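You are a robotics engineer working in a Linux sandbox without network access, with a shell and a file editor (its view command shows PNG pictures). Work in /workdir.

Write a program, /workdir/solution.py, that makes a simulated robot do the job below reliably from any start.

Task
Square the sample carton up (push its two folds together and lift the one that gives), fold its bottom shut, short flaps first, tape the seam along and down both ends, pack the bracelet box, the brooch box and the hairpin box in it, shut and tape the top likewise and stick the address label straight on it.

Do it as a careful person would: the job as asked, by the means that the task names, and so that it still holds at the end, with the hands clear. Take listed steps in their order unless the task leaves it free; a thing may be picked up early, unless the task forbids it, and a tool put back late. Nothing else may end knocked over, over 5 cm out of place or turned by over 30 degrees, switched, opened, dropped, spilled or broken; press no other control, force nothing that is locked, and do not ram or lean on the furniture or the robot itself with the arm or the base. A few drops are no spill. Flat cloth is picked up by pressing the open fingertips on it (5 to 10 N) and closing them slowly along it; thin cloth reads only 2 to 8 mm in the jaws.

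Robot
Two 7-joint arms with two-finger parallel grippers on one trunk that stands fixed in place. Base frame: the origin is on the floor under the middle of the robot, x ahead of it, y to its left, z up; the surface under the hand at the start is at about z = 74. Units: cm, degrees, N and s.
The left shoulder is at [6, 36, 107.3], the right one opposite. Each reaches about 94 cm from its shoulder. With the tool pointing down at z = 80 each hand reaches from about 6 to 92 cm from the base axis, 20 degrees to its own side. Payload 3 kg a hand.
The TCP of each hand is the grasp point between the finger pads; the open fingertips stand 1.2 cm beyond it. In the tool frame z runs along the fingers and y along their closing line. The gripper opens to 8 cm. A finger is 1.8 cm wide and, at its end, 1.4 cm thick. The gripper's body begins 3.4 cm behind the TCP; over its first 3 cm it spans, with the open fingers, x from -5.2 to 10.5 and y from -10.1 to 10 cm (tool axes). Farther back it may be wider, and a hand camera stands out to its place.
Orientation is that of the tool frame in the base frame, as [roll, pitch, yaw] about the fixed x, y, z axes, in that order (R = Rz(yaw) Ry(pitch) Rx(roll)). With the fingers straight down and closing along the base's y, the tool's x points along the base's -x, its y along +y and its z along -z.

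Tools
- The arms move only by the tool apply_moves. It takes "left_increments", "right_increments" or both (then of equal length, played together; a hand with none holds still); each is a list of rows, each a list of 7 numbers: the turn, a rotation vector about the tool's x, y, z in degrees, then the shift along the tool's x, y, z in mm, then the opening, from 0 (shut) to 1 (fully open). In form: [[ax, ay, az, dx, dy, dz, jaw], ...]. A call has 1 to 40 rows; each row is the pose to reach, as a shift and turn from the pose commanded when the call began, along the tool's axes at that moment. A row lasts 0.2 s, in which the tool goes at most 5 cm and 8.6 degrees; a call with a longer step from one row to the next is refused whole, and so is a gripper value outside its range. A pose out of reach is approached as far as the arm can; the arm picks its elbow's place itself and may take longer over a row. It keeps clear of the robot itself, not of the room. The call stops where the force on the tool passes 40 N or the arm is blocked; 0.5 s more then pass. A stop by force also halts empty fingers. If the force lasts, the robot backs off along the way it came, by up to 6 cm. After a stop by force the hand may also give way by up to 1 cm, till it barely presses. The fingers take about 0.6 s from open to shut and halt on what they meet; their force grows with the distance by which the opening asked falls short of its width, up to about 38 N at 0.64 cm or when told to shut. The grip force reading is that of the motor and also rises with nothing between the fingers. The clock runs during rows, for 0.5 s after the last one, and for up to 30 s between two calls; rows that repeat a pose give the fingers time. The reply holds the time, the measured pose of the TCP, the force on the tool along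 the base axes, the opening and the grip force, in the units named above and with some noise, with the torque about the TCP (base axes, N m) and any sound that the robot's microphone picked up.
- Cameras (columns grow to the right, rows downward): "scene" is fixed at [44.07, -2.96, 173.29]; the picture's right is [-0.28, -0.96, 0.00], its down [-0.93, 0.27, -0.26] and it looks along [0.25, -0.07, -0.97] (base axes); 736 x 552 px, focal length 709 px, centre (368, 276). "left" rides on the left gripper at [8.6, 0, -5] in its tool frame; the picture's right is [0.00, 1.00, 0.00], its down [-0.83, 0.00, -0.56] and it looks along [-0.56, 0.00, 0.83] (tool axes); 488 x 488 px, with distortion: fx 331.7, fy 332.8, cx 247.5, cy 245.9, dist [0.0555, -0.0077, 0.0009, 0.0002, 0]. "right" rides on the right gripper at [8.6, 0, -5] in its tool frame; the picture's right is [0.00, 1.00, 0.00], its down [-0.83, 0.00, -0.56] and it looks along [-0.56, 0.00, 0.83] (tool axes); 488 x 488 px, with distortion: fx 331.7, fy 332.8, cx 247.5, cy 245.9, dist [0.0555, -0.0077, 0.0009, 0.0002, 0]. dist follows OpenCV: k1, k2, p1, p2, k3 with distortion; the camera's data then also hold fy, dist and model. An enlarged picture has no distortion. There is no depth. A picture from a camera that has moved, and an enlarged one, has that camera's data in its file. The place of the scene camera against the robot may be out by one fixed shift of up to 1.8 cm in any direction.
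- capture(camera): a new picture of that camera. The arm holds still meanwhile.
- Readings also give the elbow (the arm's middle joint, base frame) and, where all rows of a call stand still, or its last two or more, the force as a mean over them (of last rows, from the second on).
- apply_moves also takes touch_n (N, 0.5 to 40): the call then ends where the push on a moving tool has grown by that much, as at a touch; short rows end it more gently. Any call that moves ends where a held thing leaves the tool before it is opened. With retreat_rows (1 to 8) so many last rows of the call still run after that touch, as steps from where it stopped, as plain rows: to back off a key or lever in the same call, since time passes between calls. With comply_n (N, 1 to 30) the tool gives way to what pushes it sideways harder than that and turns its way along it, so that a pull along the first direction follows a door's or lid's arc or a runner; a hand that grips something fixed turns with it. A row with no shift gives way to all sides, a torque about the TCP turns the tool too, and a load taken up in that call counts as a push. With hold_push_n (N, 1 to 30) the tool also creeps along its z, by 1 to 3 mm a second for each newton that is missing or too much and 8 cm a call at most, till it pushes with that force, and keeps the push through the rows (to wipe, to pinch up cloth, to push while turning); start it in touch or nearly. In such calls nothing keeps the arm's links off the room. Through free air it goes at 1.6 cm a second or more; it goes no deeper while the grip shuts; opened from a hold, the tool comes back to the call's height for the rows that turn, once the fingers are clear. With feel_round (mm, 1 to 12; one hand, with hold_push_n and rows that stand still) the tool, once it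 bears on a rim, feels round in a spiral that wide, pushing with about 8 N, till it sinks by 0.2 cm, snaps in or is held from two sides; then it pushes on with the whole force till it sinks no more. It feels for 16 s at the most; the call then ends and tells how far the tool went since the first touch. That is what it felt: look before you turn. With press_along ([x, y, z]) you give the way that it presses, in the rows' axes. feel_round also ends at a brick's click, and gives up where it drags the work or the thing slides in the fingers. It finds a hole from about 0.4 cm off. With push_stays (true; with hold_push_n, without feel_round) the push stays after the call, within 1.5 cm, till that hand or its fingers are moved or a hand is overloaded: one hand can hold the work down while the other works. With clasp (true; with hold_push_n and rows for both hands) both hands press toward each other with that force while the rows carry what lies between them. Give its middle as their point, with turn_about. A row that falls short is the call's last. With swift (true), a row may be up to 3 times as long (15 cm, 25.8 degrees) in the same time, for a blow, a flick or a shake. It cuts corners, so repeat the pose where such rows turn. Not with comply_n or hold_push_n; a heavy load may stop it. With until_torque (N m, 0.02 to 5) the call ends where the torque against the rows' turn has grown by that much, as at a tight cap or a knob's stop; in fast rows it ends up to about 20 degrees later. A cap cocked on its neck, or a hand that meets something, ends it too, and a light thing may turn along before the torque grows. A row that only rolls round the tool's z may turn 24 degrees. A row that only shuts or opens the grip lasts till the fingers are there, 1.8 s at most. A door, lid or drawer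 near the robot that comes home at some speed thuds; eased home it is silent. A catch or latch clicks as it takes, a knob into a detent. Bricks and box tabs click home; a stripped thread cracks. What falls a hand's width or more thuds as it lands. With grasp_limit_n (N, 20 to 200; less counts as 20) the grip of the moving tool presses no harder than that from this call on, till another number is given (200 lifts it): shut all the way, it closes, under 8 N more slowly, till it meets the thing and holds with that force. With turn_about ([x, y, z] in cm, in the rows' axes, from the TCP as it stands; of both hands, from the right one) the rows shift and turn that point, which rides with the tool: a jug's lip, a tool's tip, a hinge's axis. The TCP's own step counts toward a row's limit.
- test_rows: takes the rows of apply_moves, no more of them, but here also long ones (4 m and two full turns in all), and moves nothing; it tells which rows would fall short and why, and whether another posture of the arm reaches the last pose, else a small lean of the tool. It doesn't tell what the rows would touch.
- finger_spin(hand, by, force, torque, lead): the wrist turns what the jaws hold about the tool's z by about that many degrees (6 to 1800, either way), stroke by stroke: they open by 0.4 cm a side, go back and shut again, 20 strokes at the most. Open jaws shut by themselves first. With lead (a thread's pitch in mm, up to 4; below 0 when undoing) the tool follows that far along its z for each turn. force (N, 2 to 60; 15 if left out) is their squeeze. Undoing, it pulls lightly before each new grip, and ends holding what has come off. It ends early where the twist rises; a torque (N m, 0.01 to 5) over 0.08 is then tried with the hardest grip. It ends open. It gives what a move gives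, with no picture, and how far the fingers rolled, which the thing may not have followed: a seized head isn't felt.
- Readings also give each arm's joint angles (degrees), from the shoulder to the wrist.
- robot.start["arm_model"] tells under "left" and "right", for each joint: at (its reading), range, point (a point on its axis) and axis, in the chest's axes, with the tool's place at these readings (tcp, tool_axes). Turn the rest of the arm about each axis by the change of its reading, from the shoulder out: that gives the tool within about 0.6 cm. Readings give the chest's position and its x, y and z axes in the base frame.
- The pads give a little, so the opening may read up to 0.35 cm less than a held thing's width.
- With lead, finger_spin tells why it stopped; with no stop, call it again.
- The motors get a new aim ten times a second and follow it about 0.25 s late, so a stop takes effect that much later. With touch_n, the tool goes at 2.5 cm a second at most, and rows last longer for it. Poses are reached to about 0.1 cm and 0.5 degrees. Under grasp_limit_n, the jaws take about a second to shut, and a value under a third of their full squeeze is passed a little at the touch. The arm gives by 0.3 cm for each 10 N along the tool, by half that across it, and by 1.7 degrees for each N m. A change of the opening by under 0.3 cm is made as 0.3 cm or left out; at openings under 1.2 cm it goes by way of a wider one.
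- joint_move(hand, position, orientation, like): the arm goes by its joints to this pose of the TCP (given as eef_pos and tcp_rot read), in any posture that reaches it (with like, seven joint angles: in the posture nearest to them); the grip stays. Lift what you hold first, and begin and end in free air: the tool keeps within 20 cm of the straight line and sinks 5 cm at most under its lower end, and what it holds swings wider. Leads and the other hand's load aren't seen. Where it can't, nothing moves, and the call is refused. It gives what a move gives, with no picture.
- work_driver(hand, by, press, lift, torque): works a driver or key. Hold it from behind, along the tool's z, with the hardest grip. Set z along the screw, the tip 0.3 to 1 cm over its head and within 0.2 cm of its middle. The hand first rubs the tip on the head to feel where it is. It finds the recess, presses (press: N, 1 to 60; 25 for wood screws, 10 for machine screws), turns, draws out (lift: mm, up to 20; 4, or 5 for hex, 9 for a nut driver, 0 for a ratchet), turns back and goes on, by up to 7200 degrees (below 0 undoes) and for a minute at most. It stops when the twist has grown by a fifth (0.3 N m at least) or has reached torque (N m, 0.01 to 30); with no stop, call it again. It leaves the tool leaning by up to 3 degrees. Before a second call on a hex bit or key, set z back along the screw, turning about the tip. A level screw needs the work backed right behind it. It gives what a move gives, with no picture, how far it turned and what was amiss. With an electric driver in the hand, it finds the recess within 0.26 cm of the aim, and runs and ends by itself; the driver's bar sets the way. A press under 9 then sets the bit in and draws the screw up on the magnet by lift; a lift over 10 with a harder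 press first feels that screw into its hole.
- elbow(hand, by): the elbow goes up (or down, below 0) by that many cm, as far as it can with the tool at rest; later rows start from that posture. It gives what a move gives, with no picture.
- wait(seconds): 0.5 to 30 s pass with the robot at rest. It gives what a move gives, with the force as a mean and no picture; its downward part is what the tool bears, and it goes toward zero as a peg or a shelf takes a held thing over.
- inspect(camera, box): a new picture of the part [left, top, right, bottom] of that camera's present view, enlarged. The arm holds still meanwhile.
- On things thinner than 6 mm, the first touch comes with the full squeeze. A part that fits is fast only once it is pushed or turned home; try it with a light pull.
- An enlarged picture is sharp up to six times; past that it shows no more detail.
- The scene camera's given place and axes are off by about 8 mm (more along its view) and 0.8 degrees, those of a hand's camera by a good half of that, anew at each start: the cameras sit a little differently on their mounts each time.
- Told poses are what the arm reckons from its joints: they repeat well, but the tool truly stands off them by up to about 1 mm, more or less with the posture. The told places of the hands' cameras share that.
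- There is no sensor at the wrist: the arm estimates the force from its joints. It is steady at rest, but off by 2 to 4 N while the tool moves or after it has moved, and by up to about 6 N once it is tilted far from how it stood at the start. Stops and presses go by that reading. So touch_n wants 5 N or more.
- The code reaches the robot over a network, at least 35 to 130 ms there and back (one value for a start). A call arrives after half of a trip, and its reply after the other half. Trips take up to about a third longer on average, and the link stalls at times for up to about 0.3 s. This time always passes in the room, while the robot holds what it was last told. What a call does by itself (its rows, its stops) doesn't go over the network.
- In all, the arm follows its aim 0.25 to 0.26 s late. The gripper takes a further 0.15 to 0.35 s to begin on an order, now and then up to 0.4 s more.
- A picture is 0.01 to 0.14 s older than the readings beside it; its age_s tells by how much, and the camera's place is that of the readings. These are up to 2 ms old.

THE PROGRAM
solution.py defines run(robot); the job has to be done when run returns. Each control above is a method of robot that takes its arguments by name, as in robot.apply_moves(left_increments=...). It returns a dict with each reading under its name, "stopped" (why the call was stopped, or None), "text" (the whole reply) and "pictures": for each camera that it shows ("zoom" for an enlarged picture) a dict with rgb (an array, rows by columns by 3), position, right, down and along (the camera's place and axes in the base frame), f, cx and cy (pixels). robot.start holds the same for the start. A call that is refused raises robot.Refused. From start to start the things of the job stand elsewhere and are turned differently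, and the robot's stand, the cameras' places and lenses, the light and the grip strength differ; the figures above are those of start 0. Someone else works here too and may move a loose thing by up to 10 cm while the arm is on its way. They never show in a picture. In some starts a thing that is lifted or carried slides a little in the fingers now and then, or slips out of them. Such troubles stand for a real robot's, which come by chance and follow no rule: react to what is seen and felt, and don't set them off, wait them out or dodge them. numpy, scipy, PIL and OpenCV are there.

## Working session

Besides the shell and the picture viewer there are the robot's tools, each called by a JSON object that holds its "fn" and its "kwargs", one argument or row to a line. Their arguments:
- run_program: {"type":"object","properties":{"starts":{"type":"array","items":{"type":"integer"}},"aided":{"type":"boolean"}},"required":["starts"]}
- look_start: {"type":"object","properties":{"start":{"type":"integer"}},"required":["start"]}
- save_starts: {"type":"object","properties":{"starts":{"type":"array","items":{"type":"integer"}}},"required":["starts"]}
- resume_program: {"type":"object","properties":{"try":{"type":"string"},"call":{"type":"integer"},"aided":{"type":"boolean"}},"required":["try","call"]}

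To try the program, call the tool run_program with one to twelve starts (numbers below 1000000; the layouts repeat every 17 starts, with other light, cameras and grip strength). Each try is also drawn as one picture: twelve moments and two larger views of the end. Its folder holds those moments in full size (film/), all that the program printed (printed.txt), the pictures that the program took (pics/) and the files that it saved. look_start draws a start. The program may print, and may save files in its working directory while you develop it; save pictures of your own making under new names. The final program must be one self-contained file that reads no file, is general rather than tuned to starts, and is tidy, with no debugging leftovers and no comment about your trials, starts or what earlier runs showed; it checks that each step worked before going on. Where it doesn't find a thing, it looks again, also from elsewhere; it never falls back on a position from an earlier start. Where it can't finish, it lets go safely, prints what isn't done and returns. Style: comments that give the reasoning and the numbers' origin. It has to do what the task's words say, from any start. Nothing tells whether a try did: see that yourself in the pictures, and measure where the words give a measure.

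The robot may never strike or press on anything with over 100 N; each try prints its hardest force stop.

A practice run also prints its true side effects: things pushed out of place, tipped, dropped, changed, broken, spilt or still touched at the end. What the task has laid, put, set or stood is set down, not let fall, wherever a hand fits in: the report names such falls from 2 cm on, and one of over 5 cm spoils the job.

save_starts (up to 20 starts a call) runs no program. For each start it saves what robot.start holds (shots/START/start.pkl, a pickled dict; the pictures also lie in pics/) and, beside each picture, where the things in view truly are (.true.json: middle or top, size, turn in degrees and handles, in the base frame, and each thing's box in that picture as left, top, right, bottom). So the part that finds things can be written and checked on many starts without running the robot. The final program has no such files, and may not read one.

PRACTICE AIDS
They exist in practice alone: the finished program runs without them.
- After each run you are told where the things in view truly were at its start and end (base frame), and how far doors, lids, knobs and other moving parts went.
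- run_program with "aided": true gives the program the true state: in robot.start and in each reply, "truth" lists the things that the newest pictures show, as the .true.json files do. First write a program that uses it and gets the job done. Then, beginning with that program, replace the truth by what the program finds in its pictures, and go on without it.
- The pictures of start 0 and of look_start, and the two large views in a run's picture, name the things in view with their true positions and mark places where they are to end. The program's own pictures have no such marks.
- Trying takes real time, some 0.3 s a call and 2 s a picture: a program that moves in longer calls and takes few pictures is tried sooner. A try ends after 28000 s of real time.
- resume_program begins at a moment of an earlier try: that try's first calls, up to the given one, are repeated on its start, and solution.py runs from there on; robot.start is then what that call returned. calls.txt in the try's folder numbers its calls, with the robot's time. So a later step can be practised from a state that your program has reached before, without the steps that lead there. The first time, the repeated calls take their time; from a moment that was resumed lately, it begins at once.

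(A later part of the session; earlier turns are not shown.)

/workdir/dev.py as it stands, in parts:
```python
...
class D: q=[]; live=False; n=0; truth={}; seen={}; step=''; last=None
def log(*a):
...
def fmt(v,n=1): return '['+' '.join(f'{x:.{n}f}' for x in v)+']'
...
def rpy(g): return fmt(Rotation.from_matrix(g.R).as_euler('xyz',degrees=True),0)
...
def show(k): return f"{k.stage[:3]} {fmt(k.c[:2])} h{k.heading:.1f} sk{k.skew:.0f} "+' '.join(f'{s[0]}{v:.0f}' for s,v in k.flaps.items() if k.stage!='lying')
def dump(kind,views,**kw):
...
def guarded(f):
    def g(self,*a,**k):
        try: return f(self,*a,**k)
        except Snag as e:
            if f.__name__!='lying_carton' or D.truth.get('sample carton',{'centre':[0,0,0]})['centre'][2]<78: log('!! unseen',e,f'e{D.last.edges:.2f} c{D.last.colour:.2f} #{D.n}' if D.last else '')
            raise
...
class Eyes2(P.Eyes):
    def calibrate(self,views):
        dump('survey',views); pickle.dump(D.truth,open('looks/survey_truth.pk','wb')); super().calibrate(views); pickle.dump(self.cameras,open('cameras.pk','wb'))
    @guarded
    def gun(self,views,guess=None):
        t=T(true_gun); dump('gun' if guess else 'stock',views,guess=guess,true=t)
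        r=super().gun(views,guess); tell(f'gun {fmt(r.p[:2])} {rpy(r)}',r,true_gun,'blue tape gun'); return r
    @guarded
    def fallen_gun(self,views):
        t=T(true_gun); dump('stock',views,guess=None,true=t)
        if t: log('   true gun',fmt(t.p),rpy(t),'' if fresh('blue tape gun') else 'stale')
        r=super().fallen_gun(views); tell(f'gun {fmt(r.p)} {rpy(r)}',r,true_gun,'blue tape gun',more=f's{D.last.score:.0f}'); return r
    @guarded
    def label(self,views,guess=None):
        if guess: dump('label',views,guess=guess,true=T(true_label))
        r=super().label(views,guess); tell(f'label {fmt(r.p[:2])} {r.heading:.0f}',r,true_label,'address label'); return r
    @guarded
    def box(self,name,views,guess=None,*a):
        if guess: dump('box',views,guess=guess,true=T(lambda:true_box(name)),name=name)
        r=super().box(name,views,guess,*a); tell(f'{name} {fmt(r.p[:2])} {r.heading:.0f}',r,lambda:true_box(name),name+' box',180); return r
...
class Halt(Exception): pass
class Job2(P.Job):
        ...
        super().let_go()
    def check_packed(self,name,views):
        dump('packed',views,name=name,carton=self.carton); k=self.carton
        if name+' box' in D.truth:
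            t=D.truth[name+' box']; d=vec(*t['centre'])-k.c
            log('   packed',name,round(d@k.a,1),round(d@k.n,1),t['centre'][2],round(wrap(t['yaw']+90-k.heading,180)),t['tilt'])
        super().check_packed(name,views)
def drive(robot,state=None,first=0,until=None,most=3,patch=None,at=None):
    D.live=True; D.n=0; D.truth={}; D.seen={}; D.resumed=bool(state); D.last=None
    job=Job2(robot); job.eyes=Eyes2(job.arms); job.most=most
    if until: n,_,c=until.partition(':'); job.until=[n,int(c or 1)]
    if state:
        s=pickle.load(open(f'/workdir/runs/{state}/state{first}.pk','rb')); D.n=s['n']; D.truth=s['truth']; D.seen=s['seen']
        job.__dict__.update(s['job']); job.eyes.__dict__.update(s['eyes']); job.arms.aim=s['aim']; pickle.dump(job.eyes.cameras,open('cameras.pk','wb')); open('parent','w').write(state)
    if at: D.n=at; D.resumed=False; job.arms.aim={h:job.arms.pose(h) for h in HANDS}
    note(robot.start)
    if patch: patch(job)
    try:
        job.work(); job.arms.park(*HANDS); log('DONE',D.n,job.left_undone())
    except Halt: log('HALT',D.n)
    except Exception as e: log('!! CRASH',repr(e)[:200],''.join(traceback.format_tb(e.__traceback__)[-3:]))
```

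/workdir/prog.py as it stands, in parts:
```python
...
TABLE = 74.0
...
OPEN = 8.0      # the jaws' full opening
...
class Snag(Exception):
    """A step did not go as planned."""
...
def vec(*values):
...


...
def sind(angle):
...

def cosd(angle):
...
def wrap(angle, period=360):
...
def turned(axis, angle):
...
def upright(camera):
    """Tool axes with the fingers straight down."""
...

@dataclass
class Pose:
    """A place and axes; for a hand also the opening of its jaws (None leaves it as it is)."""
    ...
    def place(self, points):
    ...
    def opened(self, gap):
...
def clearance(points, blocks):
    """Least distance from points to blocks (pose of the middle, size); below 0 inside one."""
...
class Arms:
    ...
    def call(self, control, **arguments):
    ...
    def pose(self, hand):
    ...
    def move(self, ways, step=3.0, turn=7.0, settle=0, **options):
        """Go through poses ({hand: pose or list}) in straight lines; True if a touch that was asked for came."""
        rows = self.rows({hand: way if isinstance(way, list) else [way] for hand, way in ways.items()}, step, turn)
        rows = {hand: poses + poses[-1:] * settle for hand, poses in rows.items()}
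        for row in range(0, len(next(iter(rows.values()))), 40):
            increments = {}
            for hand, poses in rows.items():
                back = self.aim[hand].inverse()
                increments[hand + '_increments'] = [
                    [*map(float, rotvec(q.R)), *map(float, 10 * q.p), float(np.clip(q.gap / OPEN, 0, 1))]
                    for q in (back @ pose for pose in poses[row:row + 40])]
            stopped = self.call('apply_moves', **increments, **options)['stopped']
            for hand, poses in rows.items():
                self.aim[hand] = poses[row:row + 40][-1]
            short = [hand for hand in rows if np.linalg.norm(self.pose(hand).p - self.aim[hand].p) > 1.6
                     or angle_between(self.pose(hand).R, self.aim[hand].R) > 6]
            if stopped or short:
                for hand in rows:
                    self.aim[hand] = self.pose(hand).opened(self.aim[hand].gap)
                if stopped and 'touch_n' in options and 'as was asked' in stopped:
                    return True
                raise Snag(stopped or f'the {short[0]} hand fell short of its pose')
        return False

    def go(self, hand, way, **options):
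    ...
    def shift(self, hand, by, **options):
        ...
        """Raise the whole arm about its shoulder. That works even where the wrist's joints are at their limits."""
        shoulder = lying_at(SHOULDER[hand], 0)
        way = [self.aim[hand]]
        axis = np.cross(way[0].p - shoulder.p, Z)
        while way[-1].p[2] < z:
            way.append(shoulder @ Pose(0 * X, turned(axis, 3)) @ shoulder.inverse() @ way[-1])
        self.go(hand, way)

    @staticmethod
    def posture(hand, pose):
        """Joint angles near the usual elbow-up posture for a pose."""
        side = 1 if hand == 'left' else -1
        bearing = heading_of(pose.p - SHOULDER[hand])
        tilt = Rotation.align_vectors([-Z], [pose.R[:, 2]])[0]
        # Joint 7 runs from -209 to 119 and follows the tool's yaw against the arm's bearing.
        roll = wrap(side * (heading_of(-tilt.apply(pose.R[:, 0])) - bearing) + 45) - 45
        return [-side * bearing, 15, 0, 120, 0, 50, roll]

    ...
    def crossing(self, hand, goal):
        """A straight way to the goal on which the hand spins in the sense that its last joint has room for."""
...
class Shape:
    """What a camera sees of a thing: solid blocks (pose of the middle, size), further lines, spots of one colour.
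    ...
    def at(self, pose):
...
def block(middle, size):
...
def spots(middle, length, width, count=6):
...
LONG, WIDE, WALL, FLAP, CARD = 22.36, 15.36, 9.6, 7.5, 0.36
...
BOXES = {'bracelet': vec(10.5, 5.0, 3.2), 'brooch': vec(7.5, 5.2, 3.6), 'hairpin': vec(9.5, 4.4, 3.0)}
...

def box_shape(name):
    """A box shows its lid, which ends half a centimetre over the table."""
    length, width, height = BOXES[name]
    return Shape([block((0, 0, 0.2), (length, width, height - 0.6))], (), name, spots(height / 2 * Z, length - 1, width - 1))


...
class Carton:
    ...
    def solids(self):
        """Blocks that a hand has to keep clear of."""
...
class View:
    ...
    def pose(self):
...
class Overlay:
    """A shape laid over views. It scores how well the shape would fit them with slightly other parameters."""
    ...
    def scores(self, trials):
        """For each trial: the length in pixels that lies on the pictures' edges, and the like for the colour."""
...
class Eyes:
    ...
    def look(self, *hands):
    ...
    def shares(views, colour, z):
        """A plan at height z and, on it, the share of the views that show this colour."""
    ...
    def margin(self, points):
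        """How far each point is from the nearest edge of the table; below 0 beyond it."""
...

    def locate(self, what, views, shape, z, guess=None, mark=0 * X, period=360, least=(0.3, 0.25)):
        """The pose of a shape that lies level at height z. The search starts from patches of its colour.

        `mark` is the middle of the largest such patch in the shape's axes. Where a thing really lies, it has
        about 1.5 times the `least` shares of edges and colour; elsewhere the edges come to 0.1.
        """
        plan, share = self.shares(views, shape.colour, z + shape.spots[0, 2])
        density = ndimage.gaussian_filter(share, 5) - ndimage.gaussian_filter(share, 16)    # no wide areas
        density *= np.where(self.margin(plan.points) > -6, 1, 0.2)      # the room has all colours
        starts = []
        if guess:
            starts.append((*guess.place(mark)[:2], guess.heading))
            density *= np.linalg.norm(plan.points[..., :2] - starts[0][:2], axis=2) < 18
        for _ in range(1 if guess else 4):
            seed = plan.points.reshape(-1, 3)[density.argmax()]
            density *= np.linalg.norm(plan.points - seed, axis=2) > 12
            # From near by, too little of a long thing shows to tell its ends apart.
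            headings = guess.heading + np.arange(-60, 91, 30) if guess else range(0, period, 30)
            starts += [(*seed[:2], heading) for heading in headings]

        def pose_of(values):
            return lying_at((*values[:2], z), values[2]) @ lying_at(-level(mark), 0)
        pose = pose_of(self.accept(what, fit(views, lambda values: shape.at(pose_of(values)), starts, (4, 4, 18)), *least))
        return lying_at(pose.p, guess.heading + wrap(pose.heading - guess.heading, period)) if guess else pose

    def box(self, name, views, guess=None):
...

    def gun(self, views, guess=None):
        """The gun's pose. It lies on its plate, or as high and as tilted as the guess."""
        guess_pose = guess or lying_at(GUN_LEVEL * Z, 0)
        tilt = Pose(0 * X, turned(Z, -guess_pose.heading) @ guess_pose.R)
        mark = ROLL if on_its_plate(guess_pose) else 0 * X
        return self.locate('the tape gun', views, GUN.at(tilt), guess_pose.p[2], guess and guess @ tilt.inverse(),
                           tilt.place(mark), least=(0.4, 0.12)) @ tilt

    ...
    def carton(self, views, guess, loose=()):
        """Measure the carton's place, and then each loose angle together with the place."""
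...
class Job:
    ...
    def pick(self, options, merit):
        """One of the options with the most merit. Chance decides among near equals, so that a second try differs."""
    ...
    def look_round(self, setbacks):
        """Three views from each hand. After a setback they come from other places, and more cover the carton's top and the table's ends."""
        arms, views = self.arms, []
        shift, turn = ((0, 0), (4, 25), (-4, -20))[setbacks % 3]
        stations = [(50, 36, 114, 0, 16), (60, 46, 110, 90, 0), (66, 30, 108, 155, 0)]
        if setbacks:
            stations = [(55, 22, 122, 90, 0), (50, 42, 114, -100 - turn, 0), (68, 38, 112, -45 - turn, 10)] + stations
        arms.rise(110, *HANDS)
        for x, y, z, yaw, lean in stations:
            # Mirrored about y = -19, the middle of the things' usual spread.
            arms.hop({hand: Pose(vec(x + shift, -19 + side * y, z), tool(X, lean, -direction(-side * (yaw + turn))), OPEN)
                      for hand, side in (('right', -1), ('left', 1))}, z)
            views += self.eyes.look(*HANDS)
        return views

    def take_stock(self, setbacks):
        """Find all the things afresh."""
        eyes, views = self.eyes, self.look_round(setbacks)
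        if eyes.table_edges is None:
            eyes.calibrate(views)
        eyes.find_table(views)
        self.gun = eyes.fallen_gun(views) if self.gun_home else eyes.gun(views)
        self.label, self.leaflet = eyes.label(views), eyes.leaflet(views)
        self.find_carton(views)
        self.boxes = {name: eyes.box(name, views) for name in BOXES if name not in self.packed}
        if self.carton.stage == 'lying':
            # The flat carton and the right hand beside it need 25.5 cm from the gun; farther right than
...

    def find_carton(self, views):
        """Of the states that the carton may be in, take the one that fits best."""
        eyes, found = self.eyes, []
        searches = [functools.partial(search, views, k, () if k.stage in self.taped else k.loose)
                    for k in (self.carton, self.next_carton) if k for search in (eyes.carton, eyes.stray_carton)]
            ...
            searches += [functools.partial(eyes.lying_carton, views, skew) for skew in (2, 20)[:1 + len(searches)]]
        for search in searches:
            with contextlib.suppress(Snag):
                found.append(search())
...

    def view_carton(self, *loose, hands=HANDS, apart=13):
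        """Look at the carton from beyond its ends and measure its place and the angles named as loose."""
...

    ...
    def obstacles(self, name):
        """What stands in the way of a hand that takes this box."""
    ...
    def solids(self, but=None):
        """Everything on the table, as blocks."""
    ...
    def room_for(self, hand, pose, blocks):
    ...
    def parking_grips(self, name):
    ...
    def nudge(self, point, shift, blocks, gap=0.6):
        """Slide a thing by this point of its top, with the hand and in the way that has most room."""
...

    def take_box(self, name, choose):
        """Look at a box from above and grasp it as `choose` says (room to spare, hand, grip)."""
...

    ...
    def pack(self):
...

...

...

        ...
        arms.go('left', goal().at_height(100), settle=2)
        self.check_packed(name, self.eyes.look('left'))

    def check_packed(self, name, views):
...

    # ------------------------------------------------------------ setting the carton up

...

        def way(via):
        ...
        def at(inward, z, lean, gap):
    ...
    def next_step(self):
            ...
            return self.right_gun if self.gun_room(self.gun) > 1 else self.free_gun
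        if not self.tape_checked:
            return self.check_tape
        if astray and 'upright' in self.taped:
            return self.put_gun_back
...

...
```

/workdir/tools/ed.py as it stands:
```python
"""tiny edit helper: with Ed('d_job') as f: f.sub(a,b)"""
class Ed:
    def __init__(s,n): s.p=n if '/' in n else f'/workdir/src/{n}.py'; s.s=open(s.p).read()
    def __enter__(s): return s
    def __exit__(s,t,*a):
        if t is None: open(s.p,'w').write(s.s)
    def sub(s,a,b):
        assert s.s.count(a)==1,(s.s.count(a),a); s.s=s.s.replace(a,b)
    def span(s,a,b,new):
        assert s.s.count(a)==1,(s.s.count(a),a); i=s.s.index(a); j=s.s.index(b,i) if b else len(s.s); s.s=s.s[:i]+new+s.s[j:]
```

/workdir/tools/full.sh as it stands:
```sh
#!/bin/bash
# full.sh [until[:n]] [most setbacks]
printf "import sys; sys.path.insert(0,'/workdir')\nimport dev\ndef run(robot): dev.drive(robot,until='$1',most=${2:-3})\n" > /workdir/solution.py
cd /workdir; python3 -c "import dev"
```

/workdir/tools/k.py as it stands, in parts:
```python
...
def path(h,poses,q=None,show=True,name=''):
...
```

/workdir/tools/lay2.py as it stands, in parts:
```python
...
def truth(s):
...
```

{"fn": "run_program", "kwargs": {
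  "starts": [0,3,4],
  "aided": true
}}

```text
start 0: the program ran to its end; ended at 111 s after 55 calls; force stops 0; side effects: sample bracelet was dropped, not set down; picture: runs/098_start0/film.png
truly, at the start (base frame, cm): sample carton middle [64.8, -18.4, 74.2], turned -82.0 degrees; bracelet box middle [69.3, 1.3, 75.6], turned -71.0 degrees; sample carton inside top [60.6, -19.0, 81.8], turned -82.0 degrees; brooch box middle [57.4, 5.8, 75.8], turned -169.0 degrees; hairpin box middle [51.8, 20.2, 75.5], turned 26.0 degrees; address label middle [73.2, 19.3, 81.5], turned -100.0 degrees; label feeder middle [75.7, 18.8, 77.7], turned -100.0 degrees; sample carton back bottom flap middle [58.3, -34.4, 75.1], turned to 0.0 degrees (shut 90.0, open 0.0); sample carton front bottom flap middle [56.2, -19.6, 74.2], turned to 0.0 degrees (shut 90.0, open 0.0); sample carton back wall middle [66.8, -33.2, 75.1], turned to 178.0 degrees (shut 90.0, open 0.0); sample carton left bottom flap middle [56.1, -16.1, 74.8], turned to 0.0 degrees (shut 90.0, open 0.0); sample carton left wall middle [64.3, -14.9, 74.8], turned to 2.0 degrees (shut 90.0, open 0.0); sample carton back top flap middle [75.4, -32.1, 75.1], turned to 0.0 degrees (shut 90.0, open 0.0); sample carton front top flap middle [73.3, -17.2, 74.2], turned to 0.0 degrees (shut 90.0, open 0.0); sample carton left top flap middle [72.4, -13.8, 74.8], turned to 0.0 degrees (shut 90.0, open 0.0); blue tape gun middle [66.7, -51.7, 76.9], turned -23.0 degrees
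truly, at the end (base frame, cm): sample carton middle [64.8, -18.4, 74.2], turned -82.0 degrees; bracelet box middle [42.0, 1.5, 75.6], turned 100.0 degrees; sample carton inside top [60.6, -19.0, 81.8], turned -82.0 degrees; brooch box middle [59.3, -3.6, 76.6], turned 177.0 degrees; hairpin box middle [47.8, 17.8, 75.5], turned 35.0 degrees; address label middle [73.2, 19.3, 81.5], turned -100.0 degrees; sample carton left bottom flap middle [56.1, -16.1, 74.8], turned to 0.0 degrees (shut 90.0, open 0.0); sample carton front bottom flap middle [56.2, -19.6, 74.2], turned to 0.0 degrees (shut 90.0, open 0.0); sample carton left wall middle [64.3, -14.9, 74.8], turned to 2.0 degrees (shut 90.0, open 0.0); sample carton back bottom flap middle [58.3, -34.4, 75.1], turned to 0.0 degrees (shut 90.0, open 0.0); sample carton left top flap middle [72.4, -13.8, 74.8], turned to 0.0 degrees (shut 90.0, open 0.0); blue tape gun middle [66.7, -51.7, 76.9], turned -23.0 degrees
truly, parts that move: sample carton back bottom flap turns from 90 (shut) to 0 (open) degrees: 0 at the start, 0 to 0 on the way, 0 at the end; sample carton front bottom flap turns from 90 (shut) to 0 (open) degrees: 0 at the start, 0 to 0 on the way, 0 at the end; sample carton back wall turns from 90 (shut) to 0 (open) degrees: 178 at the start, 178 to 178 on the way, 178 at the end; sample carton left bottom flap turns from 90 (shut) to 0 (open) degrees: 0 at the start, 0 to 0 on the way, 0 at the end; sample carton left wall turns from 90 (shut) to 0 (open) degrees: 2 at the start, 2 to 2 on the way, 2 at the end; sample carton back top flap turns from 90 (shut) to 0 (open) degrees: 0 at the start, 0 to 0 on the way, 0 at the end; sample carton front top flap turns from 90 (shut) to 0 (open) degrees: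 0 at the start, 0 to 0 on the way, 0 at the end; sample carton left top flap turns from 90 (shut) to 0 (open) degrees: 0 at the start, 0 to 0 on the way, 0 at the end
Setback: the right hand fell short of its pose

start 3: the program ran to its end; ended at 158 s after 89 calls; force stops 0; side effects: none; picture: runs/098_start3/film.png
truly, at the start (base frame, cm): sample carton middle [72.8, -31.5, 74.2], turned -86.0 degrees; bracelet box middle [73.4, -12.1, 75.6], turned -14.0 degrees; sample carton inside top [68.6, -31.8, 81.8], turned -86.0 degrees; brooch box middle [63.6, -8.8, 75.8], turned 126.0 degrees; hairpin box middle [69.7, 8.7, 75.5], turned -90.0 degrees; address label middle [84.8, -0.9, 81.5], turned -92.0 degrees; sample carton back bottom flap middle [65.1, -47.0, 75.1], turned to 0.0 degrees (shut 90.0, open 0.0); sample carton front bottom flap middle [64.2, -32.1, 74.2], turned to 0.0 degrees (shut 90.0, open 0.0); label feeder middle [87.4, -1.0, 77.7], turned -92.0 degrees; sample carton right bottom flap middle [65.7, -50.5, 74.4], turned to -0.0 degrees (shut 90.0, open 0.0); sample carton left bottom flap middle [64.3, -28.5, 74.8], turned to 0.0 degrees (shut 90.0, open 0.0); sample carton back wall middle [73.7, -46.5, 75.1], turned to 178.0 degrees (shut 90.0, open 0.0); sample carton left wall middle [72.5, -28.0, 74.8], turned to 2.0 degrees (shut 90.0, open 0.0); sample carton back top flap middle [82.4, -45.9, 75.1], turned to 0.0 degrees (shut 90.0, open 0.0); sample carton left top flap middle [80.8, -27.5, 74.8], turned to 0.0 degrees (shut 90.0, open 0.0); sample carton front top flap middle [81.4, -30.9, 74.2], turned to 0.0 degrees (shut 90.0, open 0.0)
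truly, at the end (base frame, cm): sample carton middle [72.8, -31.5, 74.2], turned -86.0 degrees; bracelet box middle [67.2, -12.2, 75.6], turned -16.0 degrees; sample carton inside top [68.6, -31.8, 81.8], turned -86.0 degrees; brooch box middle [61.6, -11.0, 75.8], turned -24.0 degrees; address label middle [84.8, -0.9, 81.5], turned -92.0 degrees; sample carton left bottom flap middle [64.3, -28.5, 74.8], turned to 0.0 degrees (shut 90.0, open 0.0); sample carton left wall middle [72.5, -28.0, 74.8], turned to 2.0 degrees (shut 90.0, open 0.0); sample carton left top flap middle [80.8, -27.5, 74.8], turned to 0.0 degrees (shut 90.0, open 0.0); sample carton front bottom flap middle [64.2, -32.1, 74.2], turned to 0.0 degrees (shut 90.0, open 0.0); label feeder middle [87.4, -1.0, 77.7], turned -92.0 degrees; sample carton front top flap middle [81.4, -30.9, 74.2], turned to 0.0 degrees (shut 90.0, open 0.0); sample carton back bottom flap middle [65.1, -47.0, 75.1], turned to 0.0 degrees (shut 90.0, open 0.0); sample carton back wall middle [73.7, -46.5, 75.1], turned to 178.0 degrees (shut 90.0, open 0.0); sample carton back top flap middle [82.4, -45.9, 75.1], turned to 0.0 degrees (shut 90.0, open 0.0); sample carton right bottom flap middle [65.7, -50.5, 74.4], turned to -0.0 degrees (shut 90.0, open 0.0); leaflet middle [100.9, -40.5, 87.3], turned -87.0 degrees
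truly, parts that move: sample carton back bottom flap turns from 90 (shut) to 0 (open) degrees: 0 at the start, 0 to 0 on the way, 0 at the end; sample carton front bottom flap turns from 90 (shut) to 0 (open) degrees: 0 at the start, 0 to 0 on the way, 0 at the end; sample carton right bottom flap turns from 90 (shut) to 0 (open) degrees: -0 at the start, -0 to -0 on the way, -0 at the end; sample carton left bottom flap turns from 90 (shut) to 0 (open) degrees: 0 at the start, 0 to 0 on the way, 0 at the end; sample carton back wall turns from 90 (shut) to 0 (open) degrees: 178 at the start, 178 to 178 on the way, 178 at the end; sample carton left wall turns from 90 (shut) to 0 (open) degrees: 2 at the start, 2 to 2 on the way, 2 at the end; sample carton back top flap turns from 90 (shut) to 0 (open) degrees: 0 at the start, 0 to 0 on the way, 0 at the end; sample carton left top flap turns from 90 (shut) to 0 (open) degrees: 0 at the start, 0 to 0 on the way, 0 at the end
Setback: could not grasp the bracelet box

start 4: the program ran to its end; ended at 53 s after 26 calls; force stops 1, the hardest at 40 N; side effects: sample hairpin is still touched; picture: runs/098_start4/film.png
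truly, at the start (base frame, cm): sample carton middle [66.5, -14.0, 74.2], turned -93.0 degrees; bracelet box middle [68.0, 6.8, 75.6], turned 150.0 degrees; sample carton inside top [62.3, -13.8, 81.8], turned -93.0 degrees; brooch box middle [51.8, 11.8, 75.8], turned -61.0 degrees; hairpin box middle [51.0, 26.4, 75.5], turned 151.0 degrees; address label middle [78.5, 17.6, 81.5], turned -98.0 degrees; sample carton back bottom flap middle [57.1, -28.5, 75.1], turned to 0.0 degrees (shut 90.0, open 0.0); sample carton front bottom flap middle [57.9, -13.5, 74.2], turned to 0.0 degrees (shut 90.0, open 0.0); sample carton left bottom flap middle [58.5, -10.1, 74.8], turned to 0.0 degrees (shut 90.0, open 0.0); sample carton back wall middle [65.7, -29.0, 75.1], turned to 178.0 degrees (shut 90.0, open 0.0); sample carton left wall middle [66.7, -10.5, 74.8], turned to 2.0 degrees (shut 90.0, open 0.0); sample carton back top flap middle [74.3, -29.5, 75.1], turned to 0.0 degrees (shut 90.0, open 0.0); label feeder middle [81.0, 17.2, 77.7], turned -98.0 degrees; sample carton front top flap middle [75.2, -14.5, 74.2], turned to 0.0 degrees (shut 90.0, open 0.0); sample carton left top flap middle [75.0, -11.0, 74.8], turned to 0.0 degrees (shut 90.0, open 0.0); blue tape gun middle [68.7, -51.2, 76.9], turned 13.0 degrees
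truly, at the end (base frame, cm): sample carton middle [66.5, -14.0, 74.2], turned -93.0 degrees; bracelet box middle [68.0, 6.8, 75.6], turned 150.0 degrees; sample carton inside top [62.3, -13.8, 81.8], turned -93.0 degrees; brooch box middle [51.8, 11.8, 75.8], turned -61.0 degrees; hairpin box middle [48.1, 18.0, 82.2], turned 151.0 degrees; address label middle [78.5, 17.6, 81.5], turned -98.0 degrees; sample carton left bottom flap middle [58.5, -10.1, 74.8], turned to 0.0 degrees (shut 90.0, open 0.0); label feeder middle [81.0, 17.2, 77.7], turned -98.0 degrees; sample carton front bottom flap middle [57.9, -13.5, 74.2], turned to 0.0 degrees (shut 90.0, open 0.0); sample carton left wall middle [66.7, -10.5, 74.8], turned to 2.0 degrees (shut 90.0, open 0.0); sample carton right bottom flap middle [57.3, -32.0, 74.4], turned to -0.0 degrees (shut 90.0, open 0.0); sample carton back bottom flap middle [57.1, -28.5, 75.1], turned to 0.0 degrees (shut 90.0, open 0.0); sample carton left top flap middle [75.0, -11.0, 74.8], turned to 0.0 degrees (shut 90.0, open 0.0); blue tape gun middle [68.7, -51.2, 76.9], turned 13.0 degrees; sample carton right wall middle [65.5, -32.5, 74.4], turned to 2.0 degrees (shut 90.0, open 0.0); sample carton back wall middle [65.7, -29.0, 75.1], turned to 178.0 degrees (shut 90.0, open 0.0)
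truly, parts that move: sample carton back bottom flap turns from 90 (shut) to 0 (open) degrees: 0 at the start, 0 to 0 on the way, 0 at the end; sample carton front bottom flap turns from 90 (shut) to 0 (open) degrees: 0 at the start, 0 to 0 on the way, 0 at the end; sample carton left bottom flap turns from 90 (shut) to 0 (open) degrees: 0 at the start, 0 to 0 on the way, 0 at the end; sample carton back wall turns from 90 (shut) to 0 (open) degrees: 178 at the start, 178 to 178 on the way, 178 at the end; sample carton left wall turns from 90 (shut) to 0 (open) degrees: 2 at the start, 2 to 2 on the way, 2 at the end; sample carton back top flap turns from 90 (shut) to 0 (open) degrees: 0 at the start, 0 to 0 on the way, 0 at the end; sample carton front top flap turns from 90 (shut) to 0 (open) degrees: 0 at the start, 0 to 0 on the way, 0 at the end; sample carton left top flap turns from 90 (shut) to 0 (open) degrees: 0 at the start, 0 to 0 on the way, 0 at the end
Setback: stopped in row 10 (left hand): the force on the tool passed its limit at 40 N (the readings are from after the stop); the commanded pose is now the measured one
```

```bash
cd /workdir; tail -12 runs/098_start0/log.txt | cut -c1-170; grep -vE "^#[0-9]+ [aj]" runs/098_start3/log.txt | cut -c1-150 | tail -30; ls runs/098_start0/pics | tail -3
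```

```text
#49 a L[69.2 1.3 96.5] F[1 -1 -2] w4.9/18 
#  moved bracelet box [69.4 1.2 75.6] y-71 (#48) -> [69.4 1.3 95.5] y-71 t0
#50 a L[46.0 -8.0 94.9] F[1 0 -0] w4.9/18 
#  moved bracelet box [69.4 1.3 95.5] y-71 (#49) -> [46.1 -8.0 93.9] y-71 t0
#51 a L[46.2 -8.7 94.6] F[-0 1 0] w4.9/18 
#52 a L[46.2 -8.7 94.6] F[-0 1 0] w8.0  heard: thud
#  moved bracelet box [46.1 -7.9 93.9] y-71 (#51) -> [42.0 1.5 75.6] y100 t180
#53 a L[46.2 -8.7 102.6] F[2 2 0] w8.0 
#54 a L[46.1 -8.6 109.1] F[2 0 -0] w8.0 R[45.0 -45.0 110.0] F[0 -0 -0] w8.0  left hand out of reach, approached as far as the arm can: row 2 (row 2: the arm is stretched;
#55 a L[46.0 -8.3 110.0] F[2 0 0] w8.0 R[45.0 -45.0 114.0] F[-2 0 -1] w8.0  left hand out of reach, approached as far as the arm can: row 1 (row 1: the arm is stretched; 
!! SETBACK #55 the right hand fell short of its pose look_round:1053 hop:298
HALT 55
   gun [61.5 -74.1] [0 0 11] err[-0.0 0.0] 0.7 e0.62 c0.54 
   label [84.9 -0.9] -2 err[0.1 0.0] -0.3 e0.68 c0.72 
   carton lyi [72.9 -39.0] h-86.1 sk2  err[-0.0 -0.4] -0.1 e0.38 c0.28 
   bracelet [73.4 -12.1] 77 err[0.0 -0.0] 0.6 e0.63 c0.69 
   brooch [63.6 -8.7] 37 err[-0.0 -0.1] 0.8 e0.54 c0.76 
   hairpin [69.7 8.8] 0 err[-0.0 0.1] 0.1 e0.53 c0.73 
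STEP 0 test call 15
   hairpin [69.7 8.7] 0 err[0.0 -0.0] 0.3 e0.67 c0.79 
#  moved hairpin box [69.7 8.7 75.5] y-90 (#17) -> [70.4 14.4 75.5] y-94 t0
#  moved hairpin box [70.4 14.4 75.5] y-94 (#18) -> [70.9 18.2 75.5] y-92 t0
   hairpin [70.9 18.1] -3 err[0.0 -0.1] -0.5 e0.66 c0.71 
   hairpin [70.9 18.2] -2 err[0.0 -0.0] 0.2 e0.67 c0.79 
#  moved hairpin box [70.9 18.2 75.5] y-92 (#29) -> [70.9 18.2 83.4] y-92 t0
#  moved hairpin box [70.9 18.2 83.4] y-92 (#30) -> [47.9 18.0 81.9] y-92 t0
#  moved hairpin box [47.9 18.1 82.0] y-92 (#32) -> [48.0 18.7 75.5] y-92 t0
   brooch [63.6 -8.8] 36 err[0.0 0.0] 0.3 e0.66 c0.84 
#  moved brooch box [63.6 -8.9 75.8] y126 (#43) -> [63.6 -8.8 89.7] y126 t0
#  moved brooch box [63.6 -8.8 89.7] y126 (#44) -> [61.9 -4.1 88.0] y126 t0
#  moved brooch box [61.9 -4.1 88.0] y126 (#46) -> [66.9 -11.3 75.8] y-48 t180
#  moved bracelet box [73.6 -12.2 75.6] y-14 (#56) -> [67.3 -12.2 75.6] y-16 t0
#  moved brooch box [66.9 -11.3 75.8] y-48 (#56) -> [61.8 -11.1 75.8] y-25 t180
   bracelet [67.2 -12.2] 74 err[-0.0 0.1] -0.1 e0.82 c0.81 stale 
   bracelet [67.2 -12.2] 74 err[-0.0 -0.0] -0.2 e0.69 c0.90 
   bracelet [67.2 -12.3] 74 err[-0.1 -0.0] -0.1 e0.69 c0.90 
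   bracelet [67.2 -12.3] 74 err[-0.1 -0.0] -0.1 e0.70 c0.88 
   bracelet [67.2 -12.3] 74 err[-0.1 0.0] -0.1 e0.71 c0.89 
!! SETBACK #89 could not grasp the bracelet box take_box:1258
HALT 89
039_left.png
056_left.json
056_left.png
```

View /workdir/runs/098_start0/film.png

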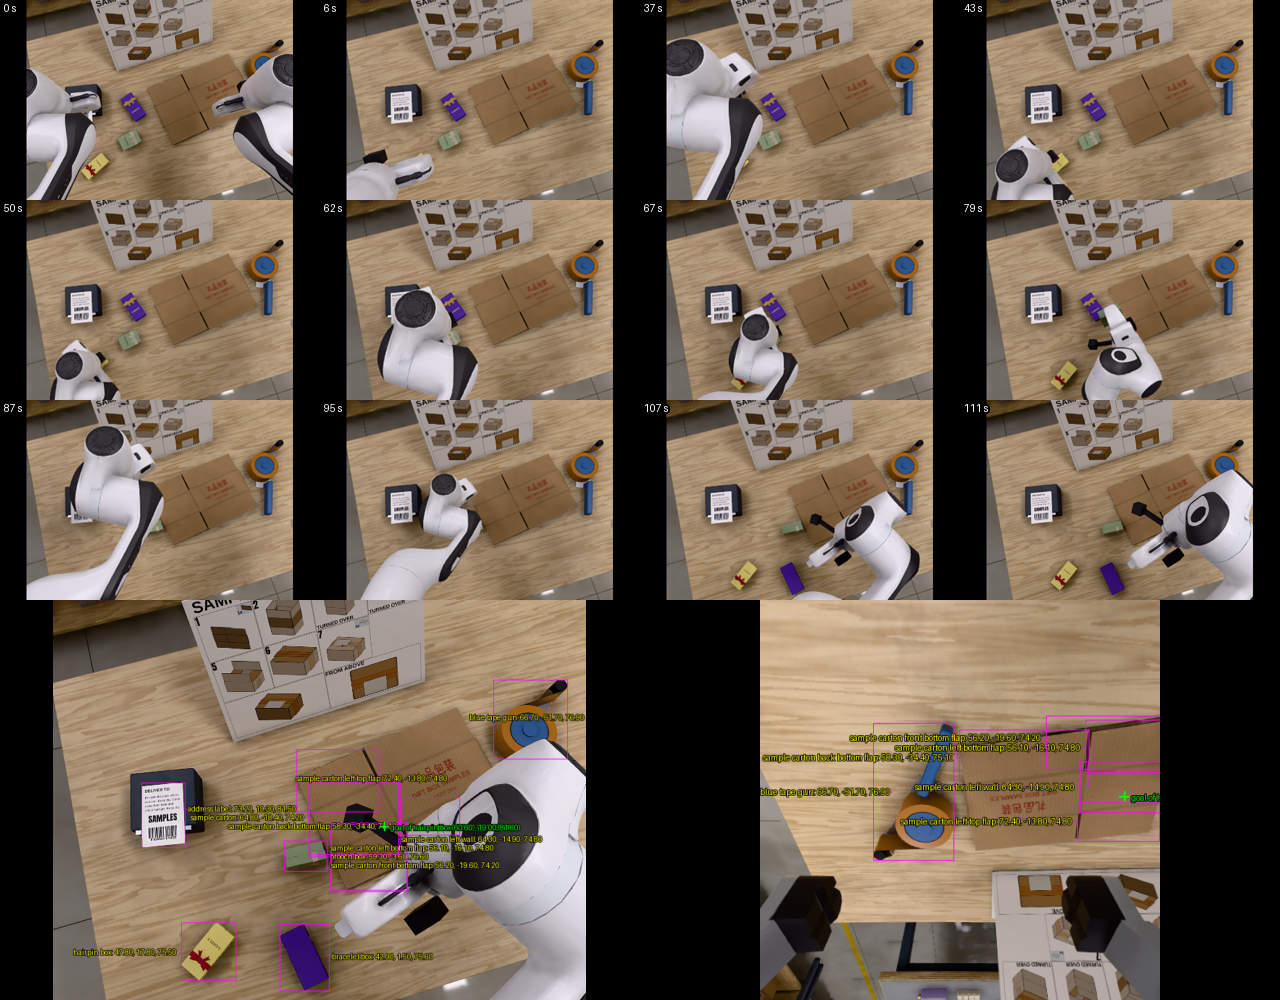

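```bash
cd /workdir; PYTHONPATH=tools python3 - <<'E'
from ed import Ed
with Ed('b_things') as f:
    f.span('''def box_shape(name):''','''@dataclass
class Carton''','''def box_shape(name, on_side=False):
    """A box shows its lid, which ends half a centimetre over the table. It has its colour all round."""
    length, width, height = BOXES[name]
    top = spots(width / 2 * Z, length - 1, height - 1) @ turned(X, 90) if on_side else spots(height / 2 * Z, length - 1, width - 1)
    return Shape([block((0, 0, 0.2), (length, width, height - 0.6))], (), name, top)


''')
with Ed('c_eyes') as f:
    f.sub('''    def gun(self, views, guess=None):''','''    def fallen_box(self, name, views):
        """After a fall a box may also stand on a long side, with its lid facing either way."""
        side = Pose(0 * X, turned(X, 90))
        return self.likeliest(f'the {name} box', views, box_shape(name).at, [
            lambda: self.box(name, views),
            lambda: self.locate('the box', views, box_shape(name, True).at(side), TABLE + BOXES[name][1] / 2) @ side])

    def gun(self, views, guess=None):''')
    f.sub('''    def locate(self, what''','''    def likeliest(self, what, views, shape_of, searches):
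        """Of what the searches find, the one whose edges the views bear out best."""
        def support(candidate):
            overlay = Overlay(views, lambda values: shape_of(candidate), np.zeros(1), 0.08)
            return overlay.scores(np.zeros((1, 1)))[0, 0] / overlay.length
        found = []
        for search in searches:
            with contextlib.suppress(Snag):
                found.append(search())
        if not found:
            raise Snag(f'{what} is not to be seen')
        return max(found, key=support)

    def locate(self, what''')
    f.span('''    @staticmethod
    def support(views, shape):''','''    @staticmethod
    def tape_gaps''','''    def shows_inside(self, name, views, k):
        """Whether a box is in the open carton. A lid has 40 square cm; a third of that must show."""
        plan, share = self.shares(views, name, TABLE + 5)
        inside = (np.abs((plan.points - k.c) @ np.column_stack([k.a, k.n])) < (LONG / 2, WIDE / 2)).all(axis=2)
        return share[inside].sum() * plan.step ** 2 > 13

''')
with Ed('d_job') as f:
    f.sub("side * (yaw + turn))), OPEN)\n                      for hand, side in (('right', -1), ('left', 1))}, z)","side * (yaw + turn))), OPEN)\n                      for hand, side in (('right', -1), ('left', 1))}, 108)")
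    f.sub('''        self.boxes = {name: eyes.box(name, views) for name in BOXES if name not in self.packed}
''','''        if self.boxes and self.carton.stage == 'upright':
            self.note_packed(self.boxes, self.view_carton())
        self.boxes = {name: (eyes.fallen_box if setbacks else eyes.box)(name, views) for name in BOXES if name not in self.packed}
''')
    f.sub("eyes, found = self.eyes, []\n        searches","eyes = self.eyes\n        searches")
    f.span('''        for search in searches:
            with contextlib''','''    def view_carton''','''        self.carton, self.next_carton = eyes.likeliest('the carton', views, Carton.shape, searches), None

''')
    f.span('''        self.check_packed(name, self.eyes.look('left'))''','''    # ------------------------------------------------------------ setting the carton up''','''        self.note_packed([name], self.eyes.look('left'))
        if name not in self.packed:
            raise Snag(f'the {name} box is not in the carton')

    def note_packed(self, names, views):
        self.packed += [name for name in names if self.eyes.shows_inside(name, views, self.carton)]
        self.boxes = {name: box for name, box in self.boxes.items() if name not in self.packed}

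''')
    f.sub('''    def take_box(self, name, choose):''','''    def boxes_on_edge(self):
        return [name for name, box in self.boxes.items() if box.R[2, 2] < 0.5]

    def tip_box(self):
        """Draw a box that stands on a long side over by its upper edge, as one tips a book."""
        name = self.boxes_on_edge()[0]
        box, blocks, (_, width, height) = self.boxes[name], self.solids(but=name), BOXES[name]
        out = self.pick([box.R[:, 2], -box.R[:, 2]], lambda out: min(
            1, clearance((box + width * out).place(spots(0 * X, BOXES[name][0], 0)), blocks) / 3,
            self.eyes.margin(box.p + width * out) / 5))
        # It falls over by itself past 35 degrees.
        self.nudge(box.p + width / 2 * Z + (height / 2 + 0.2) * out, width * (sind(50) * out + (cosd(50) - 1) * Z), blocks)
        self.take_stock(1)

    def take_box(self, name, choose):''')
    f.sub('''        if not self.tape_checked:
            return self.check_tape
''','''        if self.boxes_on_edge():
            return self.tip_box
        if not self.tape_checked:
            return self.check_tape
''')
with Ed('/workdir/dev.py') as f:
    f.span('''    def check_packed(self,name,views):''','''def drive(''','''    def note_packed(self,names,views):
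        dump('packed',views,names=list(names),carton=self.carton); k=self.carton; names=list(names)
        super().note_packed(names,views)
        for name in names:
          if name+' box' in D.truth:
            t=D.truth[name+' box']; d=vec(*t['centre'])-k.c
            log('!!' if (name in self.packed)!=(abs(d@k.a)<11 and abs(d@k.n)<7.5) else '  ','packed',name in self.packed,name,round(d@k.a,1),round(d@k.n,1),t['centre'][2],round(wrap(t['yaw']+90-k.heading,180)),t['tilt'])
''')
    f.sub('''    @guarded
    def lying_carton''','''    @guarded
    def fallen_box(self,name,views):
        r=super().fallen_box(name,views); t=D.truth.get(name+' box')
        log('!!' if t and (r.R[2,2]<.5)!=(60<t['tilt']<120) else '  ','fallen',name,fmt(r.p),rpy(r),t and (t['centre'],t['tilt'])); return r
    @guarded
    def lying_carton''')
    f.sub("def box(self,name,views,guess=None,*a):","def box(self,name,views,guess=None,*a):")
    f.sub("if f.__name__!='lying_carton' or","if f.__name__ not in('lying_carton','carton') or f.__name__=='carton' and D.step!='stock' or f.__name__=='lying_carton' and")
E
grep -n "f.__name__ not in" dev.py
cat > solution.py <<'E'
import sys; sys.path.insert(0,'/workdir')
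import dev
from prog import *
from dev import log,D,fmt,Halt
def patch(job):
    todo=[('brooch',60,14),('hairpin',-70,13),('bracelet',70,13),('hairpin',80,14),('bracelet',-80,14),('brooch',75,14)]
    def test():
        arms=job.arms; name,roll,up=todo.pop(0)
        blocks=job.obstacles(name)
        def choose(box): return max(((min(job.room_for('left', box @ g, blocks), 1.5), 'left', g) for g in job.parking_grips(name)), key=first)
        hand,grip=job.take_box(name,choose); job.put_down=None
        arms.shift('left',up*Z)
        others=job.solids(but=name)
        x,y=max(((x,y) for x in (46,52,58) for y in (0,6,12,18,24)),key=lambda q:clearance(vec(*q,75)[None],others))
        goal=Pose(vec(x,y,74+up),upright(-X)); arms.go('left',arms.crossing('left',goal))
        arms.go('left',Pose(goal.p,turned(X,-abs(roll))@goal.R),settle=2)
        arms.call('apply_moves',left_increments=[[0,0,0,0,0,0,1]]*6); arms.aim['left']=arms.pose('left').opened(8)
        log('!! DROP',name); job.most+=1; raise Snag('dropped')
    def nxt():
        if job.boxes_on_edge(): return job.tip_box
        if not todo: raise Halt()
        return test
    job.next_step=nxt
def run(robot): dev.drive(robot,most=2,patch=patch)
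E
python3 -c "import dev"
```

```text
93:            if f.__name__ not in('lying_carton','carton') or f.__name__=='carton' and D.step!='stock' or f.__name__=='lying_carton' and D.truth.get('sample carton',{'centre':[0,0,0]})['centre'][2]<78: log('!! unseen',e,f'e{D.last.edges:.2f} c{D.last.colour:.2f} #{D.n}' if D.last else '')
```

{"fn": "run_program", "kwargs": {
  "starts": [4],
  "aided": true
}}

```text
start 4: the program ran to its end; ended at 877 s after 365 calls; force stops 1, the hardest at 40 N; side effects: none; picture: runs/099_start4/film.png
truly, at the start (base frame, cm): sample carton middle [66.5, -14.0, 74.2], turned -93.0 degrees; bracelet box middle [68.0, 6.8, 75.6], turned 150.0 degrees; sample carton inside top [62.3, -13.8, 81.8], turned -93.0 degrees; brooch box middle [51.8, 11.8, 75.8], turned -61.0 degrees; hairpin box middle [51.0, 26.4, 75.5], turned 151.0 degrees; address label middle [78.5, 17.6, 81.5], turned -98.0 degrees; sample carton back bottom flap middle [57.1, -28.5, 75.1], turned to 0.0 degrees (shut 90.0, open 0.0); sample carton front bottom flap middle [57.9, -13.5, 74.2], turned to 0.0 degrees (shut 90.0, open 0.0); sample carton left bottom flap middle [58.5, -10.1, 74.8], turned to 0.0 degrees (shut 90.0, open 0.0); sample carton back wall middle [65.7, -29.0, 75.1], turned to 178.0 degrees (shut 90.0, open 0.0); sample carton left wall middle [66.7, -10.5, 74.8], turned to 2.0 degrees (shut 90.0, open 0.0); sample carton back top flap middle [74.3, -29.5, 75.1], turned to 0.0 degrees (shut 90.0, open 0.0); label feeder middle [81.0, 17.2, 77.7], turned -98.0 degrees; sample carton front top flap middle [75.2, -14.5, 74.2], turned to 0.0 degrees (shut 90.0, open 0.0); sample carton left top flap middle [75.0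, -11.0, 74.8], turned to 0.0 degrees (shut 90.0, open 0.0); blue tape gun middle [68.7, -51.2, 76.9], turned 13.0 degrees
truly, at the end (base frame, cm): sample carton middle [66.5, -14.0, 74.2], turned -93.0 degrees; bracelet box middle [58.1, 2.9, 75.6], turned -90.0 degrees; sample carton inside top [62.3, -13.8, 81.8], turned -93.0 degrees; brooch box middle [58.1, 21.7, 75.8], turned 87.0 degrees; hairpin box middle [47.0, 17.4, 75.5], turned 92.0 degrees; address label middle [78.5, 17.6, 81.5], turned -98.0 degrees; blue tape gun middle [68.7, -51.2, 76.9], turned 13.0 degrees; label feeder middle [81.0, 17.2, 77.7], turned -98.0 degrees; sample carton right top flap middle [73.7, -33.0, 74.4], turned to -0.0 degrees (shut 90.0, open 0.0); sample carton right wall middle [65.5, -32.5, 74.4], turned to 2.0 degrees (shut 90.0, open 0.0); sample carton back top flap middle [74.3, -29.5, 75.1], turned to 0.0 degrees (shut 90.0, open 0.0); sample carton back wall middle [65.7, -29.0, 75.1], turned to 178.0 degrees (shut 90.0, open 0.0); sample carton left wall middle [66.7, -10.5, 74.8], turned to 2.0 degrees (shut 90.0, open 0.0); sample carton right bottom flap middle [57.3, -32.0, 74.4], turned to -0.0 degrees (shut 90.0, open 0.0); sample carton left top flap middle [75.0, -11.0, 74.8], turned to 0.0 degrees (shut 90.0, open 0.0); sample carton back bottom flap middle [57.1, -28.5, 75.1], turned to 0.0 degrees (shut 90.0, open 0.0)
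truly, parts that move: sample carton back bottom flap turns from 90 (shut) to 0 (open) degrees: 0 at the start, 0 to 0 on the way, 0 at the end; sample carton front bottom flap turns from 90 (shut) to 0 (open) degrees: 0 at the start, 0 to 0 on the way, 0 at the end; sample carton left bottom flap turns from 90 (shut) to 0 (open) degrees: 0 at the start, 0 to 0 on the way, 0 at the end; sample carton back wall turns from 90 (shut) to 0 (open) degrees: 178 at the start, 178 to 178 on the way, 178 at the end; sample carton left wall turns from 90 (shut) to 0 (open) degrees: 2 at the start, 2 to 2 on the way, 2 at the end; sample carton back top flap turns from 90 (shut) to 0 (open) degrees: 0 at the start, 0 to 0 on the way, 0 at the end; sample carton front top flap turns from 90 (shut) to 0 (open) degrees: 0 at the start, 0 to 0 on the way, 0 at the end; sample carton left top flap turns from 90 (shut) to 0 (open) degrees: 0 at the start, 0 to 0 on the way, 0 at the end
Setback: dropped
Setback: stopped in row 5 (right hand): the force on the tool passed its limit at 40 N (the readings are from after the stop); the commanded pose is now the measured one
Setback: dropped
Setback: dropped
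Setback: dropped
Setback: dropped
Setback: dropped
```

```bash
cd /workdir; grep -E "^(!!|STEP|HALT|   fallen)" runs/099_start4/log.txt | cut -c1-150 | head -60
```

```text
STEP 0 test call 14
!! DROP brooch
!! SETBACK #26 dropped 
!! unseen the carton is not to be seen e0.11 c0.22 #55
   fallen bracelet [67.9 6.8 75.6] [0 0 60] ([68.0, 6.8, 75.6], 0)
!! unseen the brooch box is not to be seen e0.24 c0.47 #55
   fallen brooch [45.9 0.0 76.6] [90 0 -1] ([46.0, -0.3, 76.6], 90)
   fallen hairpin [51.0 26.5 75.5] [0 0 61] ([51.0, 26.4, 75.5], 0)
STEP 1 tip_box call 55
!! SETBACK #63 stopped in row 5 (right hand): the force on the tool passed its limit at 40 N (the readings are from after the stop); the commanded pos
!! unseen the carton is not to be seen e0.13 c0.20 #93
   fallen bracelet [67.9 6.8 75.6] [0 0 60] ([68.0, 6.8, 75.6], 0)
!! unseen the brooch box is not to be seen e0.29 c0.54 #93
   fallen brooch [46.0 -1.8 76.6] [90 0 -1] ([46.1, -2.0, 76.5], 90)
   fallen hairpin [51.0 26.4 75.5] [0 0 61] ([51.0, 26.4, 75.5], 0)
STEP 2 tip_box call 93
!! unseen the carton is not to be seen e0.11 c0.22 #128
   fallen bracelet [67.9 6.8 75.6] [0 0 61] ([68.0, 6.8, 75.6], 0)
   fallen brooch [45.7 -3.8 75.8] [0 0 5] ([45.9, -3.8, 75.8], 180)
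   fallen hairpin [51.0 26.5 75.5] [0 0 61] ([51.0, 26.4, 75.5], 0)
STEP 3 test call 128
!! DROP hairpin
!! SETBACK #140 dropped 
!! unseen the carton is not to be seen e0.10 c0.24 #169
   fallen bracelet [67.9 6.8 75.6] [0 0 60] ([68.0, 6.8, 75.6], 0)
   fallen brooch [45.8 -3.9 75.8] [0 0 5] ([45.9, -3.8, 75.8], 180)
   fallen hairpin [45.9 22.5 75.5] [0 0 2] ([46.0, 22.5, 75.5], 0)
STEP 4 test call 169
!! DROP bracelet
!! SETBACK #181 dropped 
!! unseen the carton is not to be seen e0.10 c0.22 #210
   fallen bracelet [58.1 11.5 75.6] [0 0 -6] ([58.1, 11.5, 75.6], 0)
   fallen brooch [45.7 -3.8 75.8] [0 0 5] ([45.9, -3.8, 75.8], 180)
   fallen hairpin [45.9 22.5 75.5] [0 0 2] ([46.0, 22.5, 75.5], 0)
STEP 5 test call 210
!! DROP hairpin
!! SETBACK #222 dropped 
!! unseen the carton is not to be seen e0.13 c0.20 #251
   fallen bracelet [58.0 11.4 75.6] [0 0 -6] ([58.1, 11.5, 75.6], 0)
   fallen brooch [45.8 -3.9 75.8] [0 0 5] ([45.9, -3.8, 75.8], 180)
!! unseen the hairpin box is not to be seen e0.28 c0.57 #251
   fallen hairpin [46.8 17.2 76.2] [90 0 1] ([46.9, 17.2, 76.2], 90)
STEP 6 tip_box call 251
!! unseen the carton is not to be seen e0.12 c0.22 #286
   fallen bracelet [58.1 11.5 75.6] [0 0 -6] ([58.1, 11.5, 75.6], 0)
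   fallen brooch [45.7 -3.8 75.8] [0 0 6] ([45.9, -3.8, 75.8], 180)
   fallen hairpin [47.1 17.5 75.5] [0 0 2] ([47.0, 17.4, 75.5], 0)
STEP 7 test call 286
!! DROP bracelet
!! SETBACK #295 dropped 
!! unseen the carton is not to be seen e0.17 c0.15 #324
   fallen bracelet [57.9 2.9 75.6] [0 0 -0] ([58.1, 2.9, 75.6], 0)
   fallen brooch [45.8 -3.9 75.8] [0 0 6] ([45.9, -3.8, 75.8], 180)
   fallen hairpin [47.0 17.4 75.5] [0 0 1] ([47.0, 17.4, 75.5], 0)
STEP 8 test call 324
!! DROP brooch
!! SETBACK #336 dropped 
!! unseen the carton is not to be seen e0.17 c0.13 #365
   fallen bracelet [57.9 2.9 75.6] [0 0 -0] ([58.1, 2.9, 75.6], 0)
   fallen brooch [58.1 21.5 75.8] [0 0 -3] ([58.1, 21.7, 75.8], 180)
```

```bash
cd /workdir; PYTHONPATH=tools python3 - <<'E'
from ed import Ed
with Ed('d_job') as f:
    f.sub('''        # It falls over by itself past 35 degrees.
        self.nudge(box.p + width / 2 * Z + (height / 2 + 0.2) * out, width * (sind(50) * out + (cosd(50) - 1) * Z), blocks)''','''        # The fingertips follow its arc to 50 degrees; it falls over by itself past 35.
        self.nudge(box.p + width / 2 * Z + (height / 2 + 0.2) * out, width * sind(50) * out - 0.8 * Z, blocks)''')
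with Ed('/workdir/dev.py') as f:
    f.span("            if f.__name__ not in('lying_carton'",": log('!! unseen'","            if D.step!='stock' or f.__name__ not in('lying_carton','carton','box')")
E
cp -r src view/src_099; tools/full.sh "" 12; cat solution.py
```

```text
import sys; sys.path.insert(0,'/workdir')
import dev
def run(robot): dev.drive(robot,until='',most=12)
```

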